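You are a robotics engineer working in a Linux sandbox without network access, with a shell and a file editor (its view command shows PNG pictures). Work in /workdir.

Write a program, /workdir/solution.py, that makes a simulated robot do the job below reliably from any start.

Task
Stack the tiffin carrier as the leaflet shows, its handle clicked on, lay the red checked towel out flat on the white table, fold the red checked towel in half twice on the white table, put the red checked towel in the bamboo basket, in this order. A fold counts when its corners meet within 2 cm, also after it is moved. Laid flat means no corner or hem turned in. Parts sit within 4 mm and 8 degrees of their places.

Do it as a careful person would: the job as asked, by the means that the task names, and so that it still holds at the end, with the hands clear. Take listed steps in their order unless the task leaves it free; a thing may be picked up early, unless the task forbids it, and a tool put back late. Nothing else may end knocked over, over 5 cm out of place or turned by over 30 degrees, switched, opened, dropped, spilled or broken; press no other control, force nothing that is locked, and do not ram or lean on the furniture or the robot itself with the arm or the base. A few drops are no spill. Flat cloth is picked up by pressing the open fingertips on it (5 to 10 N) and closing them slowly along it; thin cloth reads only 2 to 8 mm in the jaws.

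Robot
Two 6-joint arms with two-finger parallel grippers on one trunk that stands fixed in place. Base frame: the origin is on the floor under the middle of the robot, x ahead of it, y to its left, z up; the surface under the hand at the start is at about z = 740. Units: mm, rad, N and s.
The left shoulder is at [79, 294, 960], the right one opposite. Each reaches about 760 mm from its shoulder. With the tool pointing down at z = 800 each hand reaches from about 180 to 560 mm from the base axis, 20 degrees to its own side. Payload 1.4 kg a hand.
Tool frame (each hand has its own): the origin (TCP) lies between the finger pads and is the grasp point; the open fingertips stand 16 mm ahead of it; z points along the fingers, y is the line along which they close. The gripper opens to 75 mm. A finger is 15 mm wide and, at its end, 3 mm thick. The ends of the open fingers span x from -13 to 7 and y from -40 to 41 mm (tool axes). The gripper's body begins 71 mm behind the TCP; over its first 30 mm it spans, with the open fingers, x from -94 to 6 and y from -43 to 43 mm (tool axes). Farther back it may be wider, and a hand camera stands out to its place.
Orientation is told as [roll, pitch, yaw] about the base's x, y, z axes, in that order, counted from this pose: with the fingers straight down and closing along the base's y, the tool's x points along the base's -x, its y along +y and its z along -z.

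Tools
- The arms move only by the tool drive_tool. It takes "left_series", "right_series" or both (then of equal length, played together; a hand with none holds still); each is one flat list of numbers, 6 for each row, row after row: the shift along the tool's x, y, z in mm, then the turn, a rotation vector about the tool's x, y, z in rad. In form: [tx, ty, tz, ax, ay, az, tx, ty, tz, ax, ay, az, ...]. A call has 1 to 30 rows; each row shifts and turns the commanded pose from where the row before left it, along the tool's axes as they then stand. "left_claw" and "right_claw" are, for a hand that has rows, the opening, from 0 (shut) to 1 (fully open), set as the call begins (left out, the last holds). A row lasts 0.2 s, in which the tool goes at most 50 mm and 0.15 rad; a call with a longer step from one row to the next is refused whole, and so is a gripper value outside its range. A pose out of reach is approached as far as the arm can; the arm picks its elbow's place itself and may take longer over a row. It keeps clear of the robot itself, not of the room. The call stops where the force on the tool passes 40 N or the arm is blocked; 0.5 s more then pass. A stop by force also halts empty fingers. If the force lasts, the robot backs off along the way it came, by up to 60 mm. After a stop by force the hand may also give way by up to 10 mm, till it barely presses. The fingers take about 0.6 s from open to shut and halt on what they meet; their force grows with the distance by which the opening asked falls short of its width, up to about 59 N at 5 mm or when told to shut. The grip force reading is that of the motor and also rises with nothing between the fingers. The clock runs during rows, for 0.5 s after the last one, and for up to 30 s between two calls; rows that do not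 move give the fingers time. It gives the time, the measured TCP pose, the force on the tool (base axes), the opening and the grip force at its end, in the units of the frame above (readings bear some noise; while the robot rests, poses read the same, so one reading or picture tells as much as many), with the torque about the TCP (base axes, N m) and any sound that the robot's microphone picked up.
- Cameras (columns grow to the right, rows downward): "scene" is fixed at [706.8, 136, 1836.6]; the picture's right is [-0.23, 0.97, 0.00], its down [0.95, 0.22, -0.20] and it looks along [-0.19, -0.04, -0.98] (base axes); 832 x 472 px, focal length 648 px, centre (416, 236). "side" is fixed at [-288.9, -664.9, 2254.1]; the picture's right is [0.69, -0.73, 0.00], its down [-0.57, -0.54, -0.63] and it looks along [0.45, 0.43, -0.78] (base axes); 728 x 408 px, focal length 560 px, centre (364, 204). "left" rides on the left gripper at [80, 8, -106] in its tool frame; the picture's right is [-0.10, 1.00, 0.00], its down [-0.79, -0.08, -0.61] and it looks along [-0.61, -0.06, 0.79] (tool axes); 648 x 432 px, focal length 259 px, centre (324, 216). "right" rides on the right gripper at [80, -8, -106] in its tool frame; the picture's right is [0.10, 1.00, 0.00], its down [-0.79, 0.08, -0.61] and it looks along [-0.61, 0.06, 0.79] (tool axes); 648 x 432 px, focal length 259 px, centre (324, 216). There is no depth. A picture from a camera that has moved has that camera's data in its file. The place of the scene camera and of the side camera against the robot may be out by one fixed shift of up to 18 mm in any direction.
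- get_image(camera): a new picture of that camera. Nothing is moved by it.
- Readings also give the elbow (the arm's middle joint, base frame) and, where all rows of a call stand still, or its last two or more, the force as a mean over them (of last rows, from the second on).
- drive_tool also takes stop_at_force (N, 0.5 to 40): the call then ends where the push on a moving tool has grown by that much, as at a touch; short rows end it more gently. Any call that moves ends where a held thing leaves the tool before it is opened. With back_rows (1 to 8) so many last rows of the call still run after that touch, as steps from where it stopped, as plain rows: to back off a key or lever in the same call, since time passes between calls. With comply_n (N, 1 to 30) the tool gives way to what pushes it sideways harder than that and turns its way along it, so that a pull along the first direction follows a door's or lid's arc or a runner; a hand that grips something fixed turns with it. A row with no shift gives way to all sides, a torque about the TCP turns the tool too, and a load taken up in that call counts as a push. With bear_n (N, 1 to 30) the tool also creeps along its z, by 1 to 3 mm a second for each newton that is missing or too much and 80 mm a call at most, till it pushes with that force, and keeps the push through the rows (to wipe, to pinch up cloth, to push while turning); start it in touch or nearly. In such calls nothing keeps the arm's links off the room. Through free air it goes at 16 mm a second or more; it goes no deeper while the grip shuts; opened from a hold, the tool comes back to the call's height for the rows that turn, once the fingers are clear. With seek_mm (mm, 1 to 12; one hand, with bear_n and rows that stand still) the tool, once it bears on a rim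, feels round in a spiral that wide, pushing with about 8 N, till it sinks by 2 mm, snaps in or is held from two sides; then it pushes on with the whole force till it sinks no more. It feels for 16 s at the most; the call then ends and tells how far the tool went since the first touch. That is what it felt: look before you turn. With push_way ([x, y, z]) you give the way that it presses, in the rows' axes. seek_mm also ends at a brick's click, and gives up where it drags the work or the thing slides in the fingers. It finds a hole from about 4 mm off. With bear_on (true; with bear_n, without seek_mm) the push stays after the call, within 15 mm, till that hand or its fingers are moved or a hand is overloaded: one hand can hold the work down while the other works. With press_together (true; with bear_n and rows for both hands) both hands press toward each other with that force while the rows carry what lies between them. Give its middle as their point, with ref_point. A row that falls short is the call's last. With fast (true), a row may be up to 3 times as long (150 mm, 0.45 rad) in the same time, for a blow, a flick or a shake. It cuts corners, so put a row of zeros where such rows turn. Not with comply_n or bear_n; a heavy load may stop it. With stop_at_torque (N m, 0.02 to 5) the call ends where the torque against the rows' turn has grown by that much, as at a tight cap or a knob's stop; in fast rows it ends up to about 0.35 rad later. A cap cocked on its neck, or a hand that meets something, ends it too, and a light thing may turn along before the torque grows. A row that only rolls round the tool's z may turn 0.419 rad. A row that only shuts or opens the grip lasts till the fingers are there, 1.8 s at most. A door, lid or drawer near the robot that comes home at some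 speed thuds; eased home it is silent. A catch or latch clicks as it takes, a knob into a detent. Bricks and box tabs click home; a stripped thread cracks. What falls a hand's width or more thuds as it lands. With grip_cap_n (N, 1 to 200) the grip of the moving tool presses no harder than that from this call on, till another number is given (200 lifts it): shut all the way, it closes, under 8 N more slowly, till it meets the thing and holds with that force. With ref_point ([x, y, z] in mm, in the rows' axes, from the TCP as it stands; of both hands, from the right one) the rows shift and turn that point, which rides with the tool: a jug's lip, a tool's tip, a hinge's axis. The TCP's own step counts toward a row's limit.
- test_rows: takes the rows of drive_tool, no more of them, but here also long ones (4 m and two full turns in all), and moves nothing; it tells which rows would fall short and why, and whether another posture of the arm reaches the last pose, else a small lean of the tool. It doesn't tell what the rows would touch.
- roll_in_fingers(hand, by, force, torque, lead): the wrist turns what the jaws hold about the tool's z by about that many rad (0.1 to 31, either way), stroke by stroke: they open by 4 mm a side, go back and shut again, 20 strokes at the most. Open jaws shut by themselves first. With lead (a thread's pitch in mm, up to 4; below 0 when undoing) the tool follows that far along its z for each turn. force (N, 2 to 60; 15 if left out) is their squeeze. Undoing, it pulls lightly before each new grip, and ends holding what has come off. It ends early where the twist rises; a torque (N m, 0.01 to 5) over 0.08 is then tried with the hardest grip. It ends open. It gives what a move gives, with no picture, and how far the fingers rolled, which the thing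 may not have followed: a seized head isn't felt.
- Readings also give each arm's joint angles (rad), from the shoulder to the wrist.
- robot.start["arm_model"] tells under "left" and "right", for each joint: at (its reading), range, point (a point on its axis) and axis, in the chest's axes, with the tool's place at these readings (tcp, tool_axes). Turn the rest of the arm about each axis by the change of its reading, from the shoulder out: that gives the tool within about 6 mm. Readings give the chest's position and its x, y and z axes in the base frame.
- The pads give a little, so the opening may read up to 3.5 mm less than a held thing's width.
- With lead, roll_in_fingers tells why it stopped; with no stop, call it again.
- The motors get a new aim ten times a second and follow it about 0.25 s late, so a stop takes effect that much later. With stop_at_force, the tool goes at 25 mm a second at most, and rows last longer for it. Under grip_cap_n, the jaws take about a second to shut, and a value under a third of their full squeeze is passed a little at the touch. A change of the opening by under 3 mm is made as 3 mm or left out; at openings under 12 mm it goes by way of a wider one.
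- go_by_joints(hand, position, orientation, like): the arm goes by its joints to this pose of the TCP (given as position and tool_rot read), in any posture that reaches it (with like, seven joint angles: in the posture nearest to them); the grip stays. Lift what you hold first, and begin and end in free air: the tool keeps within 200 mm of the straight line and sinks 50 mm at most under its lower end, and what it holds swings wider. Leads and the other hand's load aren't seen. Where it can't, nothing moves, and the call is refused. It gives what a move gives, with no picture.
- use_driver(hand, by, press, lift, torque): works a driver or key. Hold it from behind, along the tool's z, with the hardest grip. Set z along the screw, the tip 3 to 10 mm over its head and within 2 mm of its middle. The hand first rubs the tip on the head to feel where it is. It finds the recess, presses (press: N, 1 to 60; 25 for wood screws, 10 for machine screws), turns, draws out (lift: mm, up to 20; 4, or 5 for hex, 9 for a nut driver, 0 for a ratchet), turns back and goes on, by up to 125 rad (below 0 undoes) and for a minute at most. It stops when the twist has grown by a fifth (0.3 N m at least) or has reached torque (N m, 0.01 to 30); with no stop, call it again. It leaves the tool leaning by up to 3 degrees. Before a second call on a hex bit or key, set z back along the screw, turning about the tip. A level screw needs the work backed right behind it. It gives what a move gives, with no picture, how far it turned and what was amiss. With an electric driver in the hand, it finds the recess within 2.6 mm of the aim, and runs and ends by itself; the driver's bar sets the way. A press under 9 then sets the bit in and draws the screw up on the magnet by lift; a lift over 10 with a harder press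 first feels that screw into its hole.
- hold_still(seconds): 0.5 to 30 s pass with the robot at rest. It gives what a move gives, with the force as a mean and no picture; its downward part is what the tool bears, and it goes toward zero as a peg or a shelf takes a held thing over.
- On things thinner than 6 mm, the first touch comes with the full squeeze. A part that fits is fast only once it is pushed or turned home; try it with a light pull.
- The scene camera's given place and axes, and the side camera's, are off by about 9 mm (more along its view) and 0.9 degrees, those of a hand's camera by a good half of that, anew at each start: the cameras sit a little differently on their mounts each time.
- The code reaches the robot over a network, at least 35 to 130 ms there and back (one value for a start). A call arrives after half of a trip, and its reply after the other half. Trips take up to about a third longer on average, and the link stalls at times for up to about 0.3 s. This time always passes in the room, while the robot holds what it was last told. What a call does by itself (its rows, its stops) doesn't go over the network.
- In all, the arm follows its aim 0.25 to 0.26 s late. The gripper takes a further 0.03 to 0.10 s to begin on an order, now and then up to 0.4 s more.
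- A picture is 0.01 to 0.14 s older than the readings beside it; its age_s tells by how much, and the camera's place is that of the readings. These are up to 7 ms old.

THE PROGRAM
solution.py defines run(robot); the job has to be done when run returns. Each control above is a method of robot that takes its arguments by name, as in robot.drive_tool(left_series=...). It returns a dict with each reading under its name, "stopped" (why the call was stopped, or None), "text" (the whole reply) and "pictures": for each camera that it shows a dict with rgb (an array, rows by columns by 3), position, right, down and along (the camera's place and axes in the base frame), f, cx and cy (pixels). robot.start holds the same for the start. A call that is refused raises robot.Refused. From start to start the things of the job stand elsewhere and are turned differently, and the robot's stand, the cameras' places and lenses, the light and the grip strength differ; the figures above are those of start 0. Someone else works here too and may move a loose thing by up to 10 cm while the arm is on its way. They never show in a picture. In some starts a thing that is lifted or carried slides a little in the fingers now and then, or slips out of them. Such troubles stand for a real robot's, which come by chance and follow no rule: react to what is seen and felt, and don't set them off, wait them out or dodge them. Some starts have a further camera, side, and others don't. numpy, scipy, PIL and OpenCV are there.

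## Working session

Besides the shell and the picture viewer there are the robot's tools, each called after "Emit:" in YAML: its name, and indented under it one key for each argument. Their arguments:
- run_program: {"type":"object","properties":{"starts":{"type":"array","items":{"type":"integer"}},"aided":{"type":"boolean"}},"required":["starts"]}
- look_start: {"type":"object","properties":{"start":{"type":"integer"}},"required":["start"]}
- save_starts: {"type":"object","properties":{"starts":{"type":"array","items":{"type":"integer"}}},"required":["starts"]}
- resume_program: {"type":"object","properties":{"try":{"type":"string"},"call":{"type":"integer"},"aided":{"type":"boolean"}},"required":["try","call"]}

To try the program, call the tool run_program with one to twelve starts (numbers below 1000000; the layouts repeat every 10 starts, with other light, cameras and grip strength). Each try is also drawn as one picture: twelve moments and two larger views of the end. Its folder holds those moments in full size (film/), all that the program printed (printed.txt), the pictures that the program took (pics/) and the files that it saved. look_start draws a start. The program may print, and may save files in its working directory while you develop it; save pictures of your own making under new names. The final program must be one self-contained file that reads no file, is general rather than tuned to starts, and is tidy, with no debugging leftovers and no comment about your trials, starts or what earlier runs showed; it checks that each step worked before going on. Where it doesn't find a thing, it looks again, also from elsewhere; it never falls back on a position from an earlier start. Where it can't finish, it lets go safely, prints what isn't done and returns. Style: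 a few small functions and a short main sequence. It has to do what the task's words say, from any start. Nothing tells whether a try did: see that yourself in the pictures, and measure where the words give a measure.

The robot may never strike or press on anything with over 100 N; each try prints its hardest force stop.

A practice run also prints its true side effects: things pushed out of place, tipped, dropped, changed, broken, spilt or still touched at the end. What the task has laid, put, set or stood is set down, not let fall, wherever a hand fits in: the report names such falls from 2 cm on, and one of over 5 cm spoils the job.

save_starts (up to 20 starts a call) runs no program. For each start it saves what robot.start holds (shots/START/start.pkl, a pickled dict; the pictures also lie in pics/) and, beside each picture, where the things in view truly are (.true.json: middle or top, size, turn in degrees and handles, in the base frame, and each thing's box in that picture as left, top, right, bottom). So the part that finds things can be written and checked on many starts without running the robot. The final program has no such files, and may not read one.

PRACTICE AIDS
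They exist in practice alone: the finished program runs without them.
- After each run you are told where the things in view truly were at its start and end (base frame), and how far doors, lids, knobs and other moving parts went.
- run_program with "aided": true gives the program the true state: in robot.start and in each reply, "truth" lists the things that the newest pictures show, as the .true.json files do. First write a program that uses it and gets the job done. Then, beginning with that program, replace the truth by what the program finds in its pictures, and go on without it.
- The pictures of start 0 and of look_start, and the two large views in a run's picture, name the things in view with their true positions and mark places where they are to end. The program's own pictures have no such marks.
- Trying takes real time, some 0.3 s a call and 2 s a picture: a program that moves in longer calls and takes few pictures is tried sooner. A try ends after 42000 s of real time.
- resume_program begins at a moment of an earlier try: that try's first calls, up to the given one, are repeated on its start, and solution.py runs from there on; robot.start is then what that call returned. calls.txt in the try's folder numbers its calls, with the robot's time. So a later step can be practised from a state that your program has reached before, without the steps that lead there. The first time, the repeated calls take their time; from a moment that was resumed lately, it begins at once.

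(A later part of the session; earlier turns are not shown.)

```bash
cd /workdir; wc -l src/*; cat src/80_towel*
```

```text
    92 src/10_geometry.py
   115 src/20_model.py
   248 src/30_view.py
   186 src/40_arm.py
   306 src/50_parts.py
   404 src/60_tiffin.py
   321 src/70_cloth.py
   384 src/80_towel.py
    72 src/90_main.py
  2128 total
# ---------------------------------------------------------------- laying the towel flat

TRUE_CORNER = 0.5       # the least quality of a corner that is trusted


def find_towel(scene):
    """Search the free part of the table with the right hand's camera."""
    park(scene, scene.rig.left)
    for depth, aside in ((170, -60), (170, -300), (330, -150), (20, -150), (300, 120)):
        try:
            return see_towel(scene, scene.rig.right, scene.spot(depth, aside))
        except Trouble:
            continue
    raise Trouble("the towel is not in sight")


def trail(scene, arm):
    """Let the towel hang from one hand and lay it out behind the hand; its lowest corner comes to lie in the open."""
    way = ((0, 420), (150, 420), (-250, 25), (-330, 12)) if arm is scene.rig.right else ((0, 420), (-170, 400), (110, 15))
    stations = [{arm: carrying(arm, scene.spot(140, aside), height, -0.4 * arm.side)} for aside, height in way]
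    carry(scene, [lifted(scene, 400 if fingertips(arm)[1] > scene.frame[1, 3] - 150 else 200), *stations[:2]], still=2)
    carry(scene, stations[2:])


def spread(scene, yaw):
    """Lift the towel with both hands, part them until it holds them back, and lay it on the table."""
    def part(by):
        carry(scene, [{arm: shift(0, arm.side * by / 2, 0) @ arm.pose for arm in scene.rig.arms}], pace=8)
        return by

    carry(scene, [lifted(scene, 100), abreast(scene, max(span(scene), 215), yaw, 150, 350)], still=2)
    asked = span(scene)
    while asked < min(span(scene) + 35, 480):
        asked += part(24)
    taut = max(span(scene) - 10, 210)
    note('span', taut)
    part(taut - asked)
    station = functools.partial(abreast, scene, taut, yaw, slant=np.interp(taut, (320, 360), (0, 0.22)))
    lay_over_edge(scene, station, min(345, 690 - taut), np.clip(taut + 50, 315, 335), 10)


def can_take(scene, arm, spot, other, along_hem=True):
    """Whether a hand can pinch at a spot while the other hand is at another place."""
    reaches = np.linspace(arm.base[:2], spot.place, 30), np.linspace(scene.rig.other(arm).base[:2], other, 30)
    return cdist(*reaches).min() > 215 and pinching(scene, arm, spot, other - spot.place if along_hem else None, PINCH + 5) is not None


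def first_holds(outline):
    """Where to begin with a crumpled towel: on the hems that leave a true corner, as far as they lie straight, or at any corner."""
    for corner in outline.corners():
        index = outline.index(corner.place)
        for steps in (55, -55, 45, -45, 35, -35) if corner.quality > TRUE_CORNER else ():
            leg = outline.stretch(*sorted((index, index + steps + 14 * np.sign(steps))))
            normal = left_of(unit(leg[-1] - leg[0]))
            if np.ptp(leg @ normal) < 9:
                yield Spot(outline.stretch(index + steps, index + steps + 1)[0], normal[None], 0.0)
        yield corner


def corners_near(scene, arm, place):
    corners = see_towel(scene, arm, place, looks=1).corners()
    if not corners:
        raise Trouble("no corner of the towel is in sight")
    return corners


def unfold(scene, outline):
    """Find two neighbouring corners of the crumpled towel and spread it by them.

    Held anywhere, the towel hangs with a corner lowest, and held by its hem, with a far one. Held by that hem
    and that corner, it hangs with a neighbour of that corner lowest.
    """
    left, right = scene.rig.arms
    untried = (spot for spot in first_holds(outline) if all(norm(spot.place - place) > 8 for place in scene.holds))
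    spot = next((spot for spot in untried if pinching(scene, right, spot, width=PINCH + 5) is not None), None)
    if spot is None:
        scene.holds.clear()
        raise Trouble("the towel is out of reach")
    scene.holds.append(spot.place)
    for _ in range(3):
        pinch(scene, right, spot)
        trail(scene, right)
        held = fingertips(right)
        spot = max(corners_near(scene, left, scene.spot(140, 20)), key=lambda spot: norm(spot.place - held))
        if norm(spot.place - held) > 290 and can_take(scene, left, spot, held, along_hem=False):
            break
        let_lie(scene, [right])
        park(scene, left)
    else:
        return
    pinch(scene, left, spot)
    spread(scene, 0.9)
    let_lie(scene, [right])
    held = fingertips(left)
    spot = min(corners_near(scene, right, scene.spot(100, -70)), key=lambda spot: spot.place[0] - 30 * spot.quality)
    if 235 < norm(spot.place - held) < 370 and can_take(scene, right, spot, held):
        pinch(scene, right, spot, held - spot.place)
        spread(scene, 1.1)
    let_lie(scene, scene.holding)


def hem_ends(scene, outline):
    """The best two ends of a long straight hem that the hands can take, the left one first; None if there are none."""
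    pairs = []
    for start, end in itertools.permutations(outline.corners(), 2):
        first, last = outline.index(start.place), outline.index(end.place)
        hem, way = outline.stretch(first, first + (last - first) % len(outline.points) + 1), end.place - start.place
        if max(start.quality, end.quality) > TRUE_CORNER and 245 < norm(way) < 380 and abs((hem - start.place) @ left_of(unit(way))).max() < 28:
            pairs.append((start.quality + end.quality - 0.3 * unit(way)[1], (start, end) if way[1] < 0 else (end, start)))
    return next((pair for _, pair in sorted(pairs, key=lambda item: -item[0])
                 if all(can_take(scene, arm, spot, other.place) for arm, spot, other in zip(scene.rig.arms, pair, pair[::-1]))), None)


def take_hem(scene, ends):
    pinch(scene, scene.rig.right, ends[1], ends[0].place - ends[1].place)
    pinch(scene, scene.rig.left, ends[0], ends[1].place - ends[0].place)


def smooth_out(scene, box):
    """Take the last creases out of the open towel.

    It is lifted by its near hem, set down far out and drawn in until that hem hangs over the table's edge. Then it
    is slid back onto the table by its far corners.
    """
    arms = scene.rig.arms
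    take_hem(scene, box.corners[:2])
    station, hang = functools.partial(abreast, scene, span(scene), 1.4), span(scene) - 22
    carry(scene, [lifted(scene, 80), station(150, hang + 40), station(350, hang + 25)], still=2)
    carry(scene, [station(270, hang - 45), station(90, 110), station(-30, 30)], pace=18)
    let_lie(scene, arms)
    starts = [spot.place + 16 * spot.normals.sum(0) for spot in closer_corners(scene, find_towel(scene).box().corners[2:])]
    apart = norm(starts[0] - starts[1]) + 6
    drag(scene, starts, [scene.spot(apart + 34, aside) for aside in (140, 140 - apart)])


def closer_corners(scene, corners):
    """Corners that lie left and right in turn, each as the hand on its side sees it from nearby."""
    for arm, spot in zip(itertools.cycle(scene.rig.arms), corners):
        park(scene, scene.rig.other(arm))
        yield look_closer(scene, arm, spot)


def is_square(box, within):
    note('box', box.middle, box.sizes, box.stray, [spot.quality for spot in box.corners])
    return box.sizes.min() > 240 and np.ptp(box.sizes) < within and box.stray < within


def lies_open(box):
    """Whether the towel is roughly square, with the whole of its near hem in the open."""
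    left, right = box.corners[:2]
    return is_square(box, 70) and min(left.quality, right.quality) > (0.2 if norm(left.place - right.place) > 315 else TRUE_CORNER)


def lies_flat(scene):
    """Whether the towel is a clean square with its four corners in the open; each is ironed and looked at from nearby."""
    scene.towel = box = find_towel(scene).box()
    keep_state(scene)  # DEBUG
    if not is_square(box, 14):
        return False
    for arm, indices in zip(scene.rig.arms, ((0, 2), (1, 3))):
        park(scene, scene.rig.other(arm))
        for index in indices:
            iron(scene, arm, look_closer(scene, arm, box.corners[index]))
            box.corners[index] = look_closer(scene, arm, box.corners[index])
            if box.corners[index].quality == 0:
                return False
    return True


def lay_flat(scene):
    """Work on the towel until it lies flat before the robot."""
    outline = find_towel(scene)
    for _ in range(8):
        unfold(scene, outline)
        outline = find_towel(scene)
        for _ in range(4):
            ends = hem_ends(scene, outline)
            if ends is None:
                break
            take_hem(scene, ends)
            spread(scene, 1.3)
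            let_lie(scene, scene.rig.arms)
            outline = find_towel(scene)
            if lies_open(outline.box()):
                smooth_out(scene, outline.box())
                if lies_flat(scene):
                    return
                outline = find_towel(scene)
    raise Trouble("the towel does not lie flat")


# ---------------------------------------------------------------- folding the towel

FOUR_LAYERS = 2.85      # the least that the jaws read with four layers of cloth in them
RIDGE_LEAN = 0.35       # how far a hand leans along the ridge that it holds, to reach the middle of the table
RIDGE_SLOPE = 0.25      # how steeply a ridge rises toward the end at which it was begun
UPRIGHT_REACH = 510.0   # how far from its arm's axis a hand can hold that ridge upright
GRIP_ASIDE = 8.0        # how far from its middle, toward the loose corners, the last crease is held


def check_fold(scene, arm, place, stripes, height):
    """Look whether the folded towel's corners meet: it is a clean rectangle of so many stripes, and its top lies smooth and square."""
    outline = see_towel(scene, arm, place, height=height)
    scene.towel = box = outline.box()
    note('FOLD', box.middle, box.sizes, height, box.stray, box.sizes.min() > 100 and [100 * x for x in outline.checks(box)])
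    keep_state(scene)  # DEBUG
    if abs(box.sizes - STRIPE * np.array(stripes) - [2.5, -0.5]).max() < 7.5 and box.stray < 25:
        regularity, skews = outline.checks(box)
        if regularity > 0.68 and abs(skews - [0.01, 0.005]).max() < 0.036:
            return
    raise Trouble("the towel's corners do not meet")


def fold_once(scene):
    """Lift the towel by the middles of its side hems, so that it hangs in half, and lay it down."""
    left, right = scene.rig.arms
    flat = scene.towel
    for arm, corners in ((right, flat.corners[1::2]), (left, flat.corners[::2])):
        near, far = (look_closer(scene, arm, spot).place for spot in corners)
        note('hem', near, far, norm(far - near), flat.sizes[0])
        inward = -arm.side * left_of(unit(far - near))
        pinch(scene, arm, Spot((near + far) / 2 - 1.5 * unit(far - near), inward[None], 0.0), inward)
    station = functools.partial(abreast, scene, span(scene), 1.3)
    carry(scene, [lifted(scene, 60), station(170, flat.sizes[0] / 2 + 23)])
    lay_over_edge(scene, station, flat.sizes[0] / 2 + 23, flat.sizes[0] / 2 + 13, 8)
    let_lie(scene, scene.rig.arms)
    park(scene, left)
    check_fold(scene, right, scene.spot(115, 0), (8, 16), 4)


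def raise_ridge(scene, arm, strip):
    """Raise a ridge across the middle of the strip, and hold it at its own middle.

    Only next to the crease does the lower layer come up too, so the ridge is begun there.
    """
    def at(ahead, height):
        return touching(strip.middle + [ahead, 0.5] @ strip.axes, height + level(scene, arm), bearing(strip.axes[0]), RIDGE_LEAN)

    places = np.linspace(strip.sizes[0] / 2 - 16, 0, 4)
    gather(scene, arm, at(places[0], 5), 62, 9.5, thickness=2.6)
    for here, there, height in zip(places, places[1:], (14, 14, 18)):
        arm.move(at(here, 36), pace=10)
        for deeper in (0, 4):
            arm.grip(26, 1)
            arm.move(at(there, height - deeper), pace=10, within=2.5)
            arm.grip(0, 1)
            note('walk', arm.opening, arm.look().n)
            if arm.opening > FOUR_LAYERS:
                break
        else:
            raise Trouble("the fingers do not catch both layers of the towel")


def along_crease(arm, place, axes):
    """The direction of a crease that runs to the left, or as near to it as the wrist turns at a place."""
    return min(bearing(axes[1]), bearing(place + [0, 60] - arm.base[:2]) + 1.88)


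def by_crease(scene, arm, place, height, axes):
    return dangling(scene, arm, 0.0, place, height, along_crease(arm, place, axes))


def catch_crease(scene, arm, near):
    """Catch the folded towel by both faces of its raised crease; a press on it would drag its top layer along.

    Gives the place of the grip and the towel's axes.
    """
    for height in level(scene, arm) + np.array([9.5, 7.5, 6, 4]):
        packet = see_towel(scene, arm, near, distance=400, height=10).box()
        place = packet.middle + [packet.sizes[0] / 2 - 14, -GRIP_ASIDE] @ packet.axes
        straddle(scene, arm, by_crease(scene, arm, place, height, packet.axes)[arm], 44)
        arm.look()  # DEBUG
        arm.grip(20, 1)
        arm.grip(0, 1)
        note('took', arm.opening, arm.look().n)
        if arm.opening > FOUR_LAYERS - 0.2:
            return place, packet.axes
        let_lie(scene, [arm])
    raise Trouble("the fingers do not catch the folded towel")


def fold_again(scene):
    """Lift the strip by a ridge across its middle, so that it hangs in half, and lay it down between the two arms.

    A short pull at the new crease then takes the slack out of its layers.
    """
    arm, strip = scene.rig.right, scene.towel
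    hang, (ahead, across) = strip.sizes[1] / 2 + 21, scene.spot(130, 0) - arm.base[:2]
    aside = min(np.sqrt(UPRIGHT_REACH ** 2 - ahead ** 2) - across, 110)
    station = functools.partial(dangling, scene, arm, RIDGE_LEAN - RIDGE_SLOPE)
    raise_ridge(scene, arm, strip)
    carry(scene, [station(strip.middle, hang, bearing(strip.axes[0]))], pace=15, still=1)
    arm.look()  # DEBUG
    lay_over_edge(scene, lambda depth, height: station(scene.spot(depth, aside), height, np.pi / 2), hang, hang - 58, 10)
    let_lie(scene, [arm])
    note('LANDED')
    place, axes = catch_crease(scene, arm, scene.spot(70, aside))
    carry(scene, [by_crease(scene, arm, place + 26 * axes[0], 14, axes)], pace=8)
    let_lie(scene, [arm])
    note('LANDED')
    iron(scene, arm, see_towel(scene, arm, scene.spot(90, aside), height=8).box().corners[1], thickness=8)
    park(scene, arm)
    check_fold(scene, scene.rig.left, scene.spot(110, aside), (8, 8), 8)


# ---------------------------------------------------------------- the basket

BASKET_SIZE, BASKET_HEIGHT = 225.0, 35.0


def basket_in(scene, view, near, within):
    """The basket's pose, or None: a square of tan with the bare table around it."""
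    points = grid(np.arange(100, 860, 2.0), np.arange(150, 900, 2.0), TABLE + BASKET_HEIGHT)
    on_table = apply(inv(scene.edge), points)[..., 0] > 80
    possible = on_table & (norm(points[..., :2] - near, axis=-1) < within)
    colours = np.log(view.sample(view.rgb, points) + 0.05)
    seen = colours[on_table & view.sees(points)]
    red, green, blue = np.moveaxis(colours - np.median(seen[seen[:, 2] > np.percentile(seen[:, 2], 60)], 0), -1, 0)
    towel = cv2.dilate((view.sample(redness(view), points) > 0.25).astype(np.uint8), disk(25))
    tan = np.where((green - blue > 0.16) & (red > green), 1, -1) * view.sees(points) * (towel == 0)
    x, y = 2.0 * np.mgrid[-90:91, -90:91]
    found = []
    for yaw in np.arange(-np.pi / 4, np.pi / 4, 0.02):
        beyond = np.maximum(abs(x * np.cos(yaw) + y * np.sin(yaw)), abs(y * np.cos(yaw) - x * np.sin(yaw))) - BASKET_SIZE / 2
        border = -np.sign(beyond) * (abs(beyond) < 12)
        _, score, _, (column, row) = cv2.minMaxLoc(cv2.filter2D(tan.astype(np.float32), -1, border / abs(border).sum()) * possible)
        found.append((score, standing(points[row, column], yaw)))
    score, pose = max(found, key=lambda item: item[0])
    note('basket', score, pose)
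    return pose if score > 0.3 else None


def find_basket(scene):
    for place in ((450, 550), (330, 650), (600, 450)):
        basket = basket_in(scene, look_at(scene, scene.rig.left, np.array(place), 420), place, 350)
        if basket is not None:
            return basket
    raise Trouble("the basket is not in sight")


def way_in(scene, arm, basket):
    """Stations that lower the hanging towel before the table and draw it into the basket; edge and rim comb it straight."""
    before = scene.overhang() - scene.depth(basket[:2, 3])
    way = (before, 200), (before, 100), (-110, 85), (-20, 85), (30, 50), (72, 14)
    return [by_crease(scene, arm, apply(basket, [ahead, -GRIP_ASIDE, 0])[:2], height, basket[:2, :2].T) for ahead, height in way]


def put_in_basket(scene):
    """Carry the folded towel past the near side of the carrier, and lay it in the basket with the same side up."""
    arm, basket = scene.rig.left, find_basket(scene)
    grip, axes = catch_crease(scene, arm, scene.towel.middle)
    way = (-15, 0, 70), (-55, 10, 135), (-90, 40, 200)
    carry(scene, [by_crease(scene, arm, grip + [ahead, aside], lift, axes) for ahead, aside, lift in way], pace=15)
    arm.look()  # DEBUG
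    places = [np.array([max(scene.spot(-60, 0)[0], NEAREST), y]) for y in (grip[1] + 140, scene.frame[1, 3] + 60)]
    carry(scene, [by_crease(scene, arm, place, 200, np.eye(2)) for place in places] + way_in(scene, arm, basket)[:1], still=1)
    seen = basket_in(scene, arm.look(), basket[:2, 3], 115)
    if seen is not None and norm((seen - basket)[:2, 3]) > 25:
        basket = seen
    stations = way_in(scene, arm, basket)
    carry(scene, stations[:1], pace=20, still=2)
    carry(scene, stations[1:], pace=19)
    arm.look()  # DEBUG
    let_lie(scene, [arm])
    check_fold(scene, arm, basket[:2, 3], (8, 8), 12)
    if abs(apply(inv(find_basket(scene)), np.r_[scene.towel.middle, TABLE])).max() > (BASKET_SIZE - scene.towel.sizes.min()) / 2:
        raise Trouble("the towel does not lie in the basket")


def fetch_back(scene):
    """If the towel has come to the basket in disorder, bring it back to the free part of the table."""
    if scene.towel is None or scene.towel.middle[1] < scene.frame[1, 3]:
        return
    arm, basket = scene.rig.left, find_basket(scene)
    packet = see_towel(scene, arm, basket[:2, 3], height=12).box()
    inside = np.clip(apply(inv(basket), np.r_[packet.middle, TABLE]) + [40, 25, 0], -45, 45)
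    place = apply(basket, inside)[:2]
    gather(scene, arm, carrying(arm, place, 12 + level(scene, arm), bearing(place - arm.base[:2])), 60, 9.5)
    carry(scene, [{arm: carrying(arm, place, 380)}])
    scene.towel = None
    near = scene.spot(0, 0)[0]
    carry(scene, [{arm: carrying(arm, np.array([near, y]), 420)} for y in (place[1], scene.frame[1, 3], scene.frame[1, 3] - 150)])
    put_towel_down(scene)
```

```bash
cd /workdir; cat src/70_cloth*; cat src/90_main*
```

```text
# ---------------------------------------------------------------- seeing the towel

CELL = 1.5      # the size of a cell in maps of the table
STRIPE = 20.9   # the width of the stripes that make the towel's checks

# A place on the towel's outline, the inward normals of the one or two hems there, and how surely it is a flat corner.
Spot = collections.namedtuple("Spot", "place normals quality")

# A rectangle with its axes (ahead, to the left), how far the outline strays from it, and the outline's
# corners: near left, near right, far left, far right.
Box = collections.namedtuple("Box", "middle axes sizes stray corners")


def heading(angle):
    return np.array([np.cos(angle), np.sin(angle)])


def left_of(vector):
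    return vector @ np.array([[0, 1], [-1, 0]])


def redness(view):
    """How red each pixel is; wood and bamboo do not count."""
    red, green, blue = np.moveaxis(np.log(cv2.GaussianBlur(view.rgb, (0, 0), 0.9) + 0.05), -1, 0)
    return red - green - 1.5 * np.maximum(green - blue - 0.1, 0)


def table_map(views, layer, points):
    """A layer of several pictures laid out over the table, each cell from the nearest camera that sees it."""
    weights = np.array([view.sees(points) / norm(points - view.eye, axis=-1) for view in views])
    values = np.array([view.sample(layer(view), points) for view in views])
    seen = weights.max(0) > 0
    return np.take_along_axis(values, weights.argmax(0)[None], 0)[0] * seen, seen


class Outline:
    """The towel's outline on the table as some views show it; its points run anticlockwise, 2 mm apart."""

    def __init__(self, views, edge, height=2.0):
        self.origin = np.array([180.0, np.clip(views[0].eye[1], -100, 300) - 500])
        cells = grid(np.arange(0, 620, CELL), np.arange(0, 1000, CELL), TABLE + height) + np.r_[self.origin, 0]
        red, seen = table_map(views, redness, cells)
        self.red = cv2.morphologyEx(np.maximum(red, 0), cv2.MORPH_TOPHAT, disk(35))
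        over_floor = apply(inv(edge), cells)[..., 0] < 3
        _, labels = cv2.connectedComponents((self.red > np.where(over_floor, 0.11, 0.05)).astype(np.uint8))
        mask = np.isin(labels, labels[cv2.erode(self.red, disk(5)) > 0.14]).astype(np.uint8)
        contours = cv2.findContours(cv2.morphologyEx(mask, cv2.MORPH_CLOSE, disk(31)), cv2.RETR_EXTERNAL, cv2.CHAIN_APPROX_NONE)[0]
        if max(map(cv2.contourArea, contours), default=0) < 1000:
            raise Trouble("the towel is not in sight")
        points = gaussian_filter1d(max(contours, key=cv2.contourArea)[:, 0, ::-1] * CELL + self.origin, 1, axis=0, mode="wrap")
        lengths = np.cumsum(norm(points - np.roll(points, 1, 0), axis=1))
        self.points = points[np.searchsorted(lengths, np.arange(0, lengths[-1], 2))]
        self.cut_off = self.at(cv2.erode(seen.astype(np.float32), disk(25)), self.points) < 0.5

    def at(self, layer, places):
        return map_coordinates(layer, np.moveaxis((places - self.origin) / CELL, -1, 0), order=1)

    def stretch(self, first, last):
        return self.points[np.arange(first, last) % len(self.points)]

    def corner(self, index):
        """The corner that the outline makes at a point. A true one is square, has a red hem on both legs, and checks in line with them."""
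        legs = self.stretch(index - 22, index - 2), self.stretch(index + 3, index + 23)
        normals = np.array([left_of(unit(leg[10:].mean(0) - leg[:10].mean(0))) for leg in legs])
        inward = bearing(normals.sum(0))
        square = np.array([heading(inward - np.pi / 4), heading(inward + np.pi / 4)])
        if abs(normals[0] @ normals[1]) > 0.4:
            return Spot(self.points[index], square, 0.0)
        place = np.linalg.solve(normals, [leg.mean(0) @ normal + 1 for leg, normal in zip(legs, normals)])
        hem = min(np.percentile(np.max([self.at(self.red, leg + d * normal) for d in (0, 1.5, 3)], 0), 15) for leg, normal in zip(legs, normals))
        checks = np.sqrt(self.at(self.red, place + grid(np.arange(4, 46, 2), np.arange(4, 46, 2), 0)[..., :2] @ inv(normals).T) + 0.1)
        stray = checks - checks.mean(0) - checks.mean(1)[:, None] + checks.mean()
        return Spot(place, square, min(hem / 0.05, 1) * max(1 - 2 * stray.var() / checks.var(), 0.05))

    def corners(self):
        """All sharp places of the outline, the best first."""
        before, after = (unit(np.roll(self.points, by, 0) - self.points) for by in (18, -18))
        sharpness = np.where((left_of(after) * before).sum(1) > 0, (before * after).sum(1), -1)
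        peaks = (sharpness == maximum_filter1d(sharpness, 31, mode="wrap")) & (sharpness > -0.6) & ~self.cut_off
        return sorted(map(self.corner, np.flatnonzero(peaks)), key=lambda spot: -spot.quality)

    def index(self, place):
        return norm(self.points - place, axis=1).argmin()

    def box(self):
        """The rectangle that the outline runs along."""
        ways = bearing((np.roll(self.points, -8, 0) - np.roll(self.points, 8, 0)).T)
        yaw = np.angle(np.exp(4j * ways).sum()) / 4
        axes = np.array([heading(yaw), left_of(heading(yaw))])
        local, sides = self.points @ axes.T, np.round((ways - yaw) / (np.pi / 2)) % 4
        low, high = np.array([[np.median(local[sides == side, axis]) for axis, side in enumerate(pair)] for pair in ((3, 0), (1, 2))])
        middle, sizes = (low + high) / 2, high - low
        corners = [self.corner((local @ way).argmax()) for way in ((-1, 1), (-1, -1), (1, 1), (1, -1))]
        return Box(middle @ axes, axes, sizes, abs((abs(local - middle) - sizes / 2).max(1)).max(), corners)

    def checks(self, box):
        """How regular the checks in a box are at their worst, and how far each set of stripes is turned against the box."""
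        def covariance(a, b):
            return (cv2.blur(a * b, (21, 21)) - cv2.blur(a, (21, 21)) * cv2.blur(b, (21, 21)))[10:-10, 10:-10]

        local = grid(*(np.arange(-half, half, 2) for half in box.sizes / 2 - [15, 8]), 0)[..., :2]
        red = np.sqrt(self.at(self.red, box.middle + local @ box.axes) + 0.1)
        pattern, skews = 0, []
        for axis in (0, 1):
            options = list(itertools.product(np.arange(-0.15, 0.151, 0.01), STRIPE * np.arange(0.95, 1.051, 0.0125)))
            waves = np.exp(1j * np.pi * local @ np.transpose([heading(axis * np.pi / 2 + skew) / width for skew, width in options]))
            strengths = np.tensordot(red - red.mean(), waves.conj())
            best = abs(strengths).argmax()
            pattern += np.tanh(4 * np.cos(np.angle(waves[..., best] * strengths[best])))
            skews.append(options[best][0])
        regularity = covariance(red, pattern) / np.sqrt(covariance(red, red) * covariance(pattern, pattern) + 1e-9)
        return regularity.min(), np.array(skews)


def look_at(scene, arm, place, distance=340):
    """A view from above that has a place in the middle of what the fingers leave free."""
    sight = shift(-arm.mount[:3, 3] - distance * np.array([-0.27, 0, 0.96]))
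    poses = [arm.leaning(np.r_[place, TABLE], lean) @ sight for lean in np.arange(-0.25, 0.9, 0.05)]
    travel(arm, next(filter(arm.comfortable, poses), poses[-1]), scene.around(arm), claw=0)
    return arm.look()


def see_towel(scene, arm, place, looks=6, distance=340, height=2.0):
    """Look down at a place, and then wherever the towel goes on beyond what has been seen."""
    views = []
    for _ in range(looks):
        views.append(look_at(scene, arm, place, distance))
        outline = Outline(views, scene.edge, height)
        unseen = outline.points[outline.cut_off]
        if not len(unseen):
            break
        place = unseen[norm(unseen - unseen.mean(0), axis=1).argmin()]
    note('towel' if distance > 300 else 'close', ','.join(str(view.n) for view in views), *[(spot.place, spot.quality) for spot in outline.corners()])
    return outline


# ---------------------------------------------------------------- handling cloth

PINCH = 46.0        # how far apart the fingertips are put on the cloth


def fingertips(arm):
    return apply(arm.pose, TIP)[:2]


def touching(place, height, yaw, lean, roll=0.0):
    """The pose with the fingertips at a height over the table, closing across the direction `yaw`."""
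    return standing(place, yaw, TABLE + height) @ turn("x", roll) @ turn("y", -lean) @ DOWN @ shift(-TIP)


def pinching(scene, arm, spot, ridge=None, width=PINCH):
    """The best pose with both open fingertips on the cloth at a spot, or None. The camera looks along the ridge that they will raise."""
    away = bearing(spot.place - arm.base[:2])
    others = [other.spine(other.pose) for other in scene.holding if other is not arm]
    obstacles = scene.around(arm) if others else scene.obstacles()
    wanted = wrapped(bearing(left_of(spot.normals.sum(0))) + arm.side, np.pi) - arm.side if ridge is None else bearing(ridge)
    options = itertools.product(np.arange(-2.4, 2.41, 0.1), np.arange(0, 0.81, 0.08))
    for off, lean in sorted(options, key=lambda option: abs(option[0]) + option[1] / 3):
        across = left_of(heading(wanted + off))
        place = spot.place + ((width - 6) / 4 + width / 2 * np.maximum(abs(spot.normals @ across), 0.3)) @ spot.normals
        pose = touching(place, 3, wanted + off, lean)
        if (abs(wanted + off - away) < 2 and scene.depth(place) > width / 2 * abs(across[0]) + 4
                and arm.comfortable(pose) and arm.clearance(pose, obstacles) > 12
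                and all(cdist(arm.spine(pose), other).min() > 152 for other in others)):
            return pose
    return None


def look_closer(scene, arm, spot):
    """The spot as the hand's own camera sees it from nearby."""
    outline = see_towel(scene, arm, spot.place + 15 * spot.normals.sum(0), looks=1, distance=240)
    for corner in outline.corners():
        if len(spot.normals) == 2 and corner.quality > 0.3 and norm(corner.place - spot.place) < 40:
            return corner
    place = outline.points[outline.index(spot.place - 20 * spot.normals.sum(0) * (len(spot.normals) - 1))]
    if norm(place - spot.place) > 45:
        raise Trouble("the towel is not where it was")
    return Spot(place, spot.normals, 0.0)


def straddle(scene, arm, pose, width):
    """Come down to a pose with the fingers open, to take hold of the cloth between them."""
    travel(arm, arm.eased(raised(pose, 47)), scene.around(arm), claw=width)
    arm.move(raised(pose, 11), pace=20, within=4)
    arm.move(pose, pace=5, within=2)
    scene.holding.append(arm)


def gather(scene, arm, pose, width, force=7.5, thickness=0.0):
    """Press the open fingertips on the cloth just under a pose and close them along it.

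    If they catch less than `thickness`, they stroke the cloth flat again and close from farther apart.
    """
    straddle(scene, arm, pose, width)
    step = arm.winding(arm.angles, force / 4)
    arm.rig.play({arm: [step] * 4})
    scene.touches[arm].append(apply(arm.pose, TIP)[2] - TABLE)
    arm.look()  # DEBUG
    arm.grip(0, 3 if thickness else 1)
    if arm.opening < thickness:
        note('walk', arm.opening, arm.look().n)
        arm.grip(width + 10, 1)
        arm.look()  # DEBUG
        arm.grip(0, 1)
    arm.rig.play({arm: [-step] * 4})
    note('gather', arm.name, pose, width, arm.opening, arm.look().n)


def level(scene, arm):
    """How much higher than it sees it a hand has felt the table to be."""
    return np.clip(np.percentile(scene.touches[arm][-4:], 40) - 0.5, -4, 6) if len(scene.touches[arm]) > 1 else 0.0


def pinch(scene, arm, spot, ridge=None):
    """Take hold of the towel at a spot of its outline."""
    for width in PINCH + np.array([0, 5, 11, 18]):
        spot = look_closer(scene, arm, spot)
        pose = pinching(scene, arm, spot, ridge, width)
        if pose is None:
            raise Trouble(f"the towel is out of the {arm.name} hand's reach")
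        gather(scene, arm, raised(pose, level(scene, arm)), width)
        if arm.opening > 0.6:
            return
        let_lie(scene, [arm])
    raise Trouble("the fingers do not catch the towel")


def carrying(arm, place, height, yaw=0.0):
    """A pose with the fingertips at a height over a place."""
    return arm.easy(np.r_[place, TABLE + height], np.clip(yaw - bearing(place - arm.base[:2]), -1.8, 1.8)) @ shift(-TIP)


def dangling(scene, arm, lean, place, height, yaw):
    """A station at which a held ridge stays level: the hand leans as it did when it gripped, and only rolls about the ridge."""
    for roll in sorted(np.arange(-0.9, 0.91, 0.06), key=abs):
        pose = touching(place, height, yaw, lean, roll)
        if place[0] + 100 * roll > NEAREST - 8 and arm.comfortable(pose) and arm.clearance(pose, scene.obstacles()) > 12:
            return {arm: pose}
    raise Trouble(f"a place is out of the {arm.name} hand's reach")


def lifted(scene, height):
    return {arm: carrying(arm, fingertips(arm), height, arm.angles[[0, 5]].sum()) for arm in scene.holding}


def span(scene):
    return norm(np.subtract(*map(fingertips, scene.rig.arms)))


def abreast(scene, apart, yaw, depth, height, slant=0.0):
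    """Both hands side by side at a depth on the table; the left one stays back by the part `slant` of that depth."""
    back = slant * max(depth, 0)
    across = np.sqrt(apart ** 2 - back ** 2)
    aside = min(across / 2, 140)
    places = scene.spot(depth - back, aside), scene.spot(depth, aside - across)
    return {arm: carrying(arm, place, height, -arm.side * (yaw if apart > 246 else 0.5)) for arm, place in zip(scene.rig.arms, places)}


def carry(scene, stations, pace=25.0, still=0):
    """Lead the hands that hold the towel, in step, through stations that each give a pose for every hand."""
    paths = {arm: [arm.pose] for arm in stations[0]}
    for station in stations:
        count = max(len(arm.line(paths[arm][-1], pose, pace)) for arm, pose in station.items())
        for arm, pose in station.items():
            paths[arm] += [arm.eased(step, 0.62) for step in arm.line(paths[arm][-1], pose, pace, count)]
    for arm, path in paths.items():
        if not is_free(arm, path[1:], scene.obstacles(), 2):
            raise Trouble(f"the {arm.name} hand finds no free way")
    scene.rig.drive({arm: path[1:] for arm, path in paths.items()}, still=still)
    if any(arm.opening < 0.4 for arm in scene.holding):
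        raise Trouble("the towel has slipped out")


def lay_over_edge(scene, station, hang, depth, height):
    """Lower the hanging towel before the table's near edge and draw it onto the table; the edge combs it straight.

    `station` gives the hands' poses for a depth on the table and a height.
    """
    before = scene.overhang()
    carry(scene, [station(before, hang)], still=4)
    way = (before, hang * (0.4 if len(scene.holding) == 1 else 0.5)), (0.2 * depth, 0.3 * hang), (depth - 55, height + 14), (depth, height)
    carry(scene, [station(*place) for place in way], pace=12 + hang / 40)


def let_lie(scene, arms):
    """Open the hands and lift them well clear of the cloth."""
    scene.rig.drive({arm: [] for arm in arms}, 20, 1)
    scene.holding = [arm for arm in scene.holding if arm not in arms]
    paths = {arm: [arm.pose] for arm in arms}
    for arm, path in paths.items():
        for _ in range(2):
            path += arm.line(path[-1], arm.eased(raised(path[-1], 55 * (path[-1][2, 3] < TABLE + 150))), count=3)
    scene.rig.drive({arm: path[1:] for arm, path in paths.items()})


def drag(scene, starts, ends):
    """Press the shut fingers of both hands on the cloth and slide it along the table."""
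    def station(places, height):
        return {arm: carrying(arm, place, height, -1.3 * arm.side) for arm, place in zip(scene.rig.arms, places)}

    for arm in scene.rig.arms:
        travel(arm, station(starts, 50)[arm], scene.around(arm), claw=0)
        arm.move(station(starts, 8)[arm], pace=15, within=3)
    carry(scene, [station(starts, -7), station(ends, -7)], pace=10)
    carry(scene, [station(ends, 60)], pace=15)


def iron(scene, arm, corner, thickness=0.0):
    """Flatten a corner's tip if it stands up: the shut fingers pass outward just over the cloth, and press on the tip."""
    def at(inside, height):
        return carrying(arm, corner.place + inside * corner.normals.sum(0), height + thickness + level(scene, arm), -1.3 * arm.side)

    travel(arm, at(36, 45), scene.around(arm), claw=0)
    for inside, height in ((26, 9), (15, 7), (4, 6)):
        arm.move(at(inside, height), pace=12, within=2)
        arm.look()  # DEBUG
    arm.move(at(4, -8), pace=7)
    arm.look()  # DEBUG
    arm.move(at(0, 60), pace=20)


# ---------------------------------------------------------------- the job

def let_go(scene, arm):
    """Put back what the hand holds, open it and lift it clear."""
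    part = arm.held
    try:
        if part and arm.opening > 0.8 and (arm.pose @ inv(arm.hold))[2, 3] > part.pose[2, 3] + 5:
            if in_frame(scene, arm.pose @ inv(arm.hold)):
                lift_off_rods(arm)
            travel(arm, raised(part.pose, 60) @ arm.hold, scene.obstacles(part))
            set_down(arm, part.pose)
    except Trouble:
        lowest = apply(arm.pose @ inv(arm.hold), part.body)[:, 2].min()
        arm.move(raised(arm.pose, TABLE - lowest), pace=10, stop_at_force=16)
    if arm.held or arm.opening < 10:
        release(arm, np.zeros(3))
    rise(arm, 240)


def put_towel_down(scene):
    """Open the hands that hold the towel; if it hangs from them, the last one lays it on the table first."""
    holding = [arm for arm in scene.rig.arms if arm in scene.holding and arm.opening > 0.4]
    last = holding[-1:] if any(arm.pose[2, 3] > TABLE + 60 for arm in holding) else []
    if scene.holding and span(scene) < 300:
        scene.rig.right.move(scene.rig.right.eased(shift(0, span(scene) - 300, 10) @ scene.rig.right.pose), pace=15)
    for arm in set(scene.holding) - set(last):
        let_lie(scene, [arm])
        park(scene, arm)
    for arm in last:
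        try:
            trail(scene, arm)
        except Trouble:
            travel(arm, carrying(arm, scene.spot(250, 0), 40), scene.around(arm))
        let_lie(scene, [arm])


def persist(scene, steps, tries):
    """Do some steps in their order; after a mishap, let go and begin them again."""
    for remaining in reversed(range(tries)):
        try:
            for step in steps:
                note('STEP', step.__name__)
                step(scene)
                scene.done.add(step)
            return
        except (Trouble, scene.rig.robot.Refused) as trouble:
            note('TROUBLE', trouble, [f.name for f in _tb.extract_tb(trouble.__traceback__)][1:])
            scene.done -= set(steps)
            for clear_up in [put_towel_down] * 2 + [functools.partial(let_go, arm=arm) for arm in scene.rig.arms]:
                with contextlib.suppress(Trouble, scene.rig.robot.Refused):
                    clear_up(scene)
            scene.holding = []
            if not remaining:
                raise


JOB = {stack_carrier: "stacking the tiffin carrier", lay_flat: "laying the towel flat", fold_once: "the first fold",
       fold_again: "the second fold", put_in_basket: "putting the towel in the basket"}


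def run(robot):
    scene = Scene(Rig(robot))
    try:
        persist(scene, [survey, stack_carrier], tries=8)
        keep_state(scene)  # DEBUG
        persist(scene, [fetch_back, lay_flat, fold_once, fold_again, put_in_basket], tries=6)
        for arm in scene.rig.arms:
            park(scene, arm)
    except (Trouble, robot.Refused) as trouble:
        print(f"Stopped: {trouble}. Not done:", ", ".join(name for step, name in JOB.items() if step not in scene.done))
```

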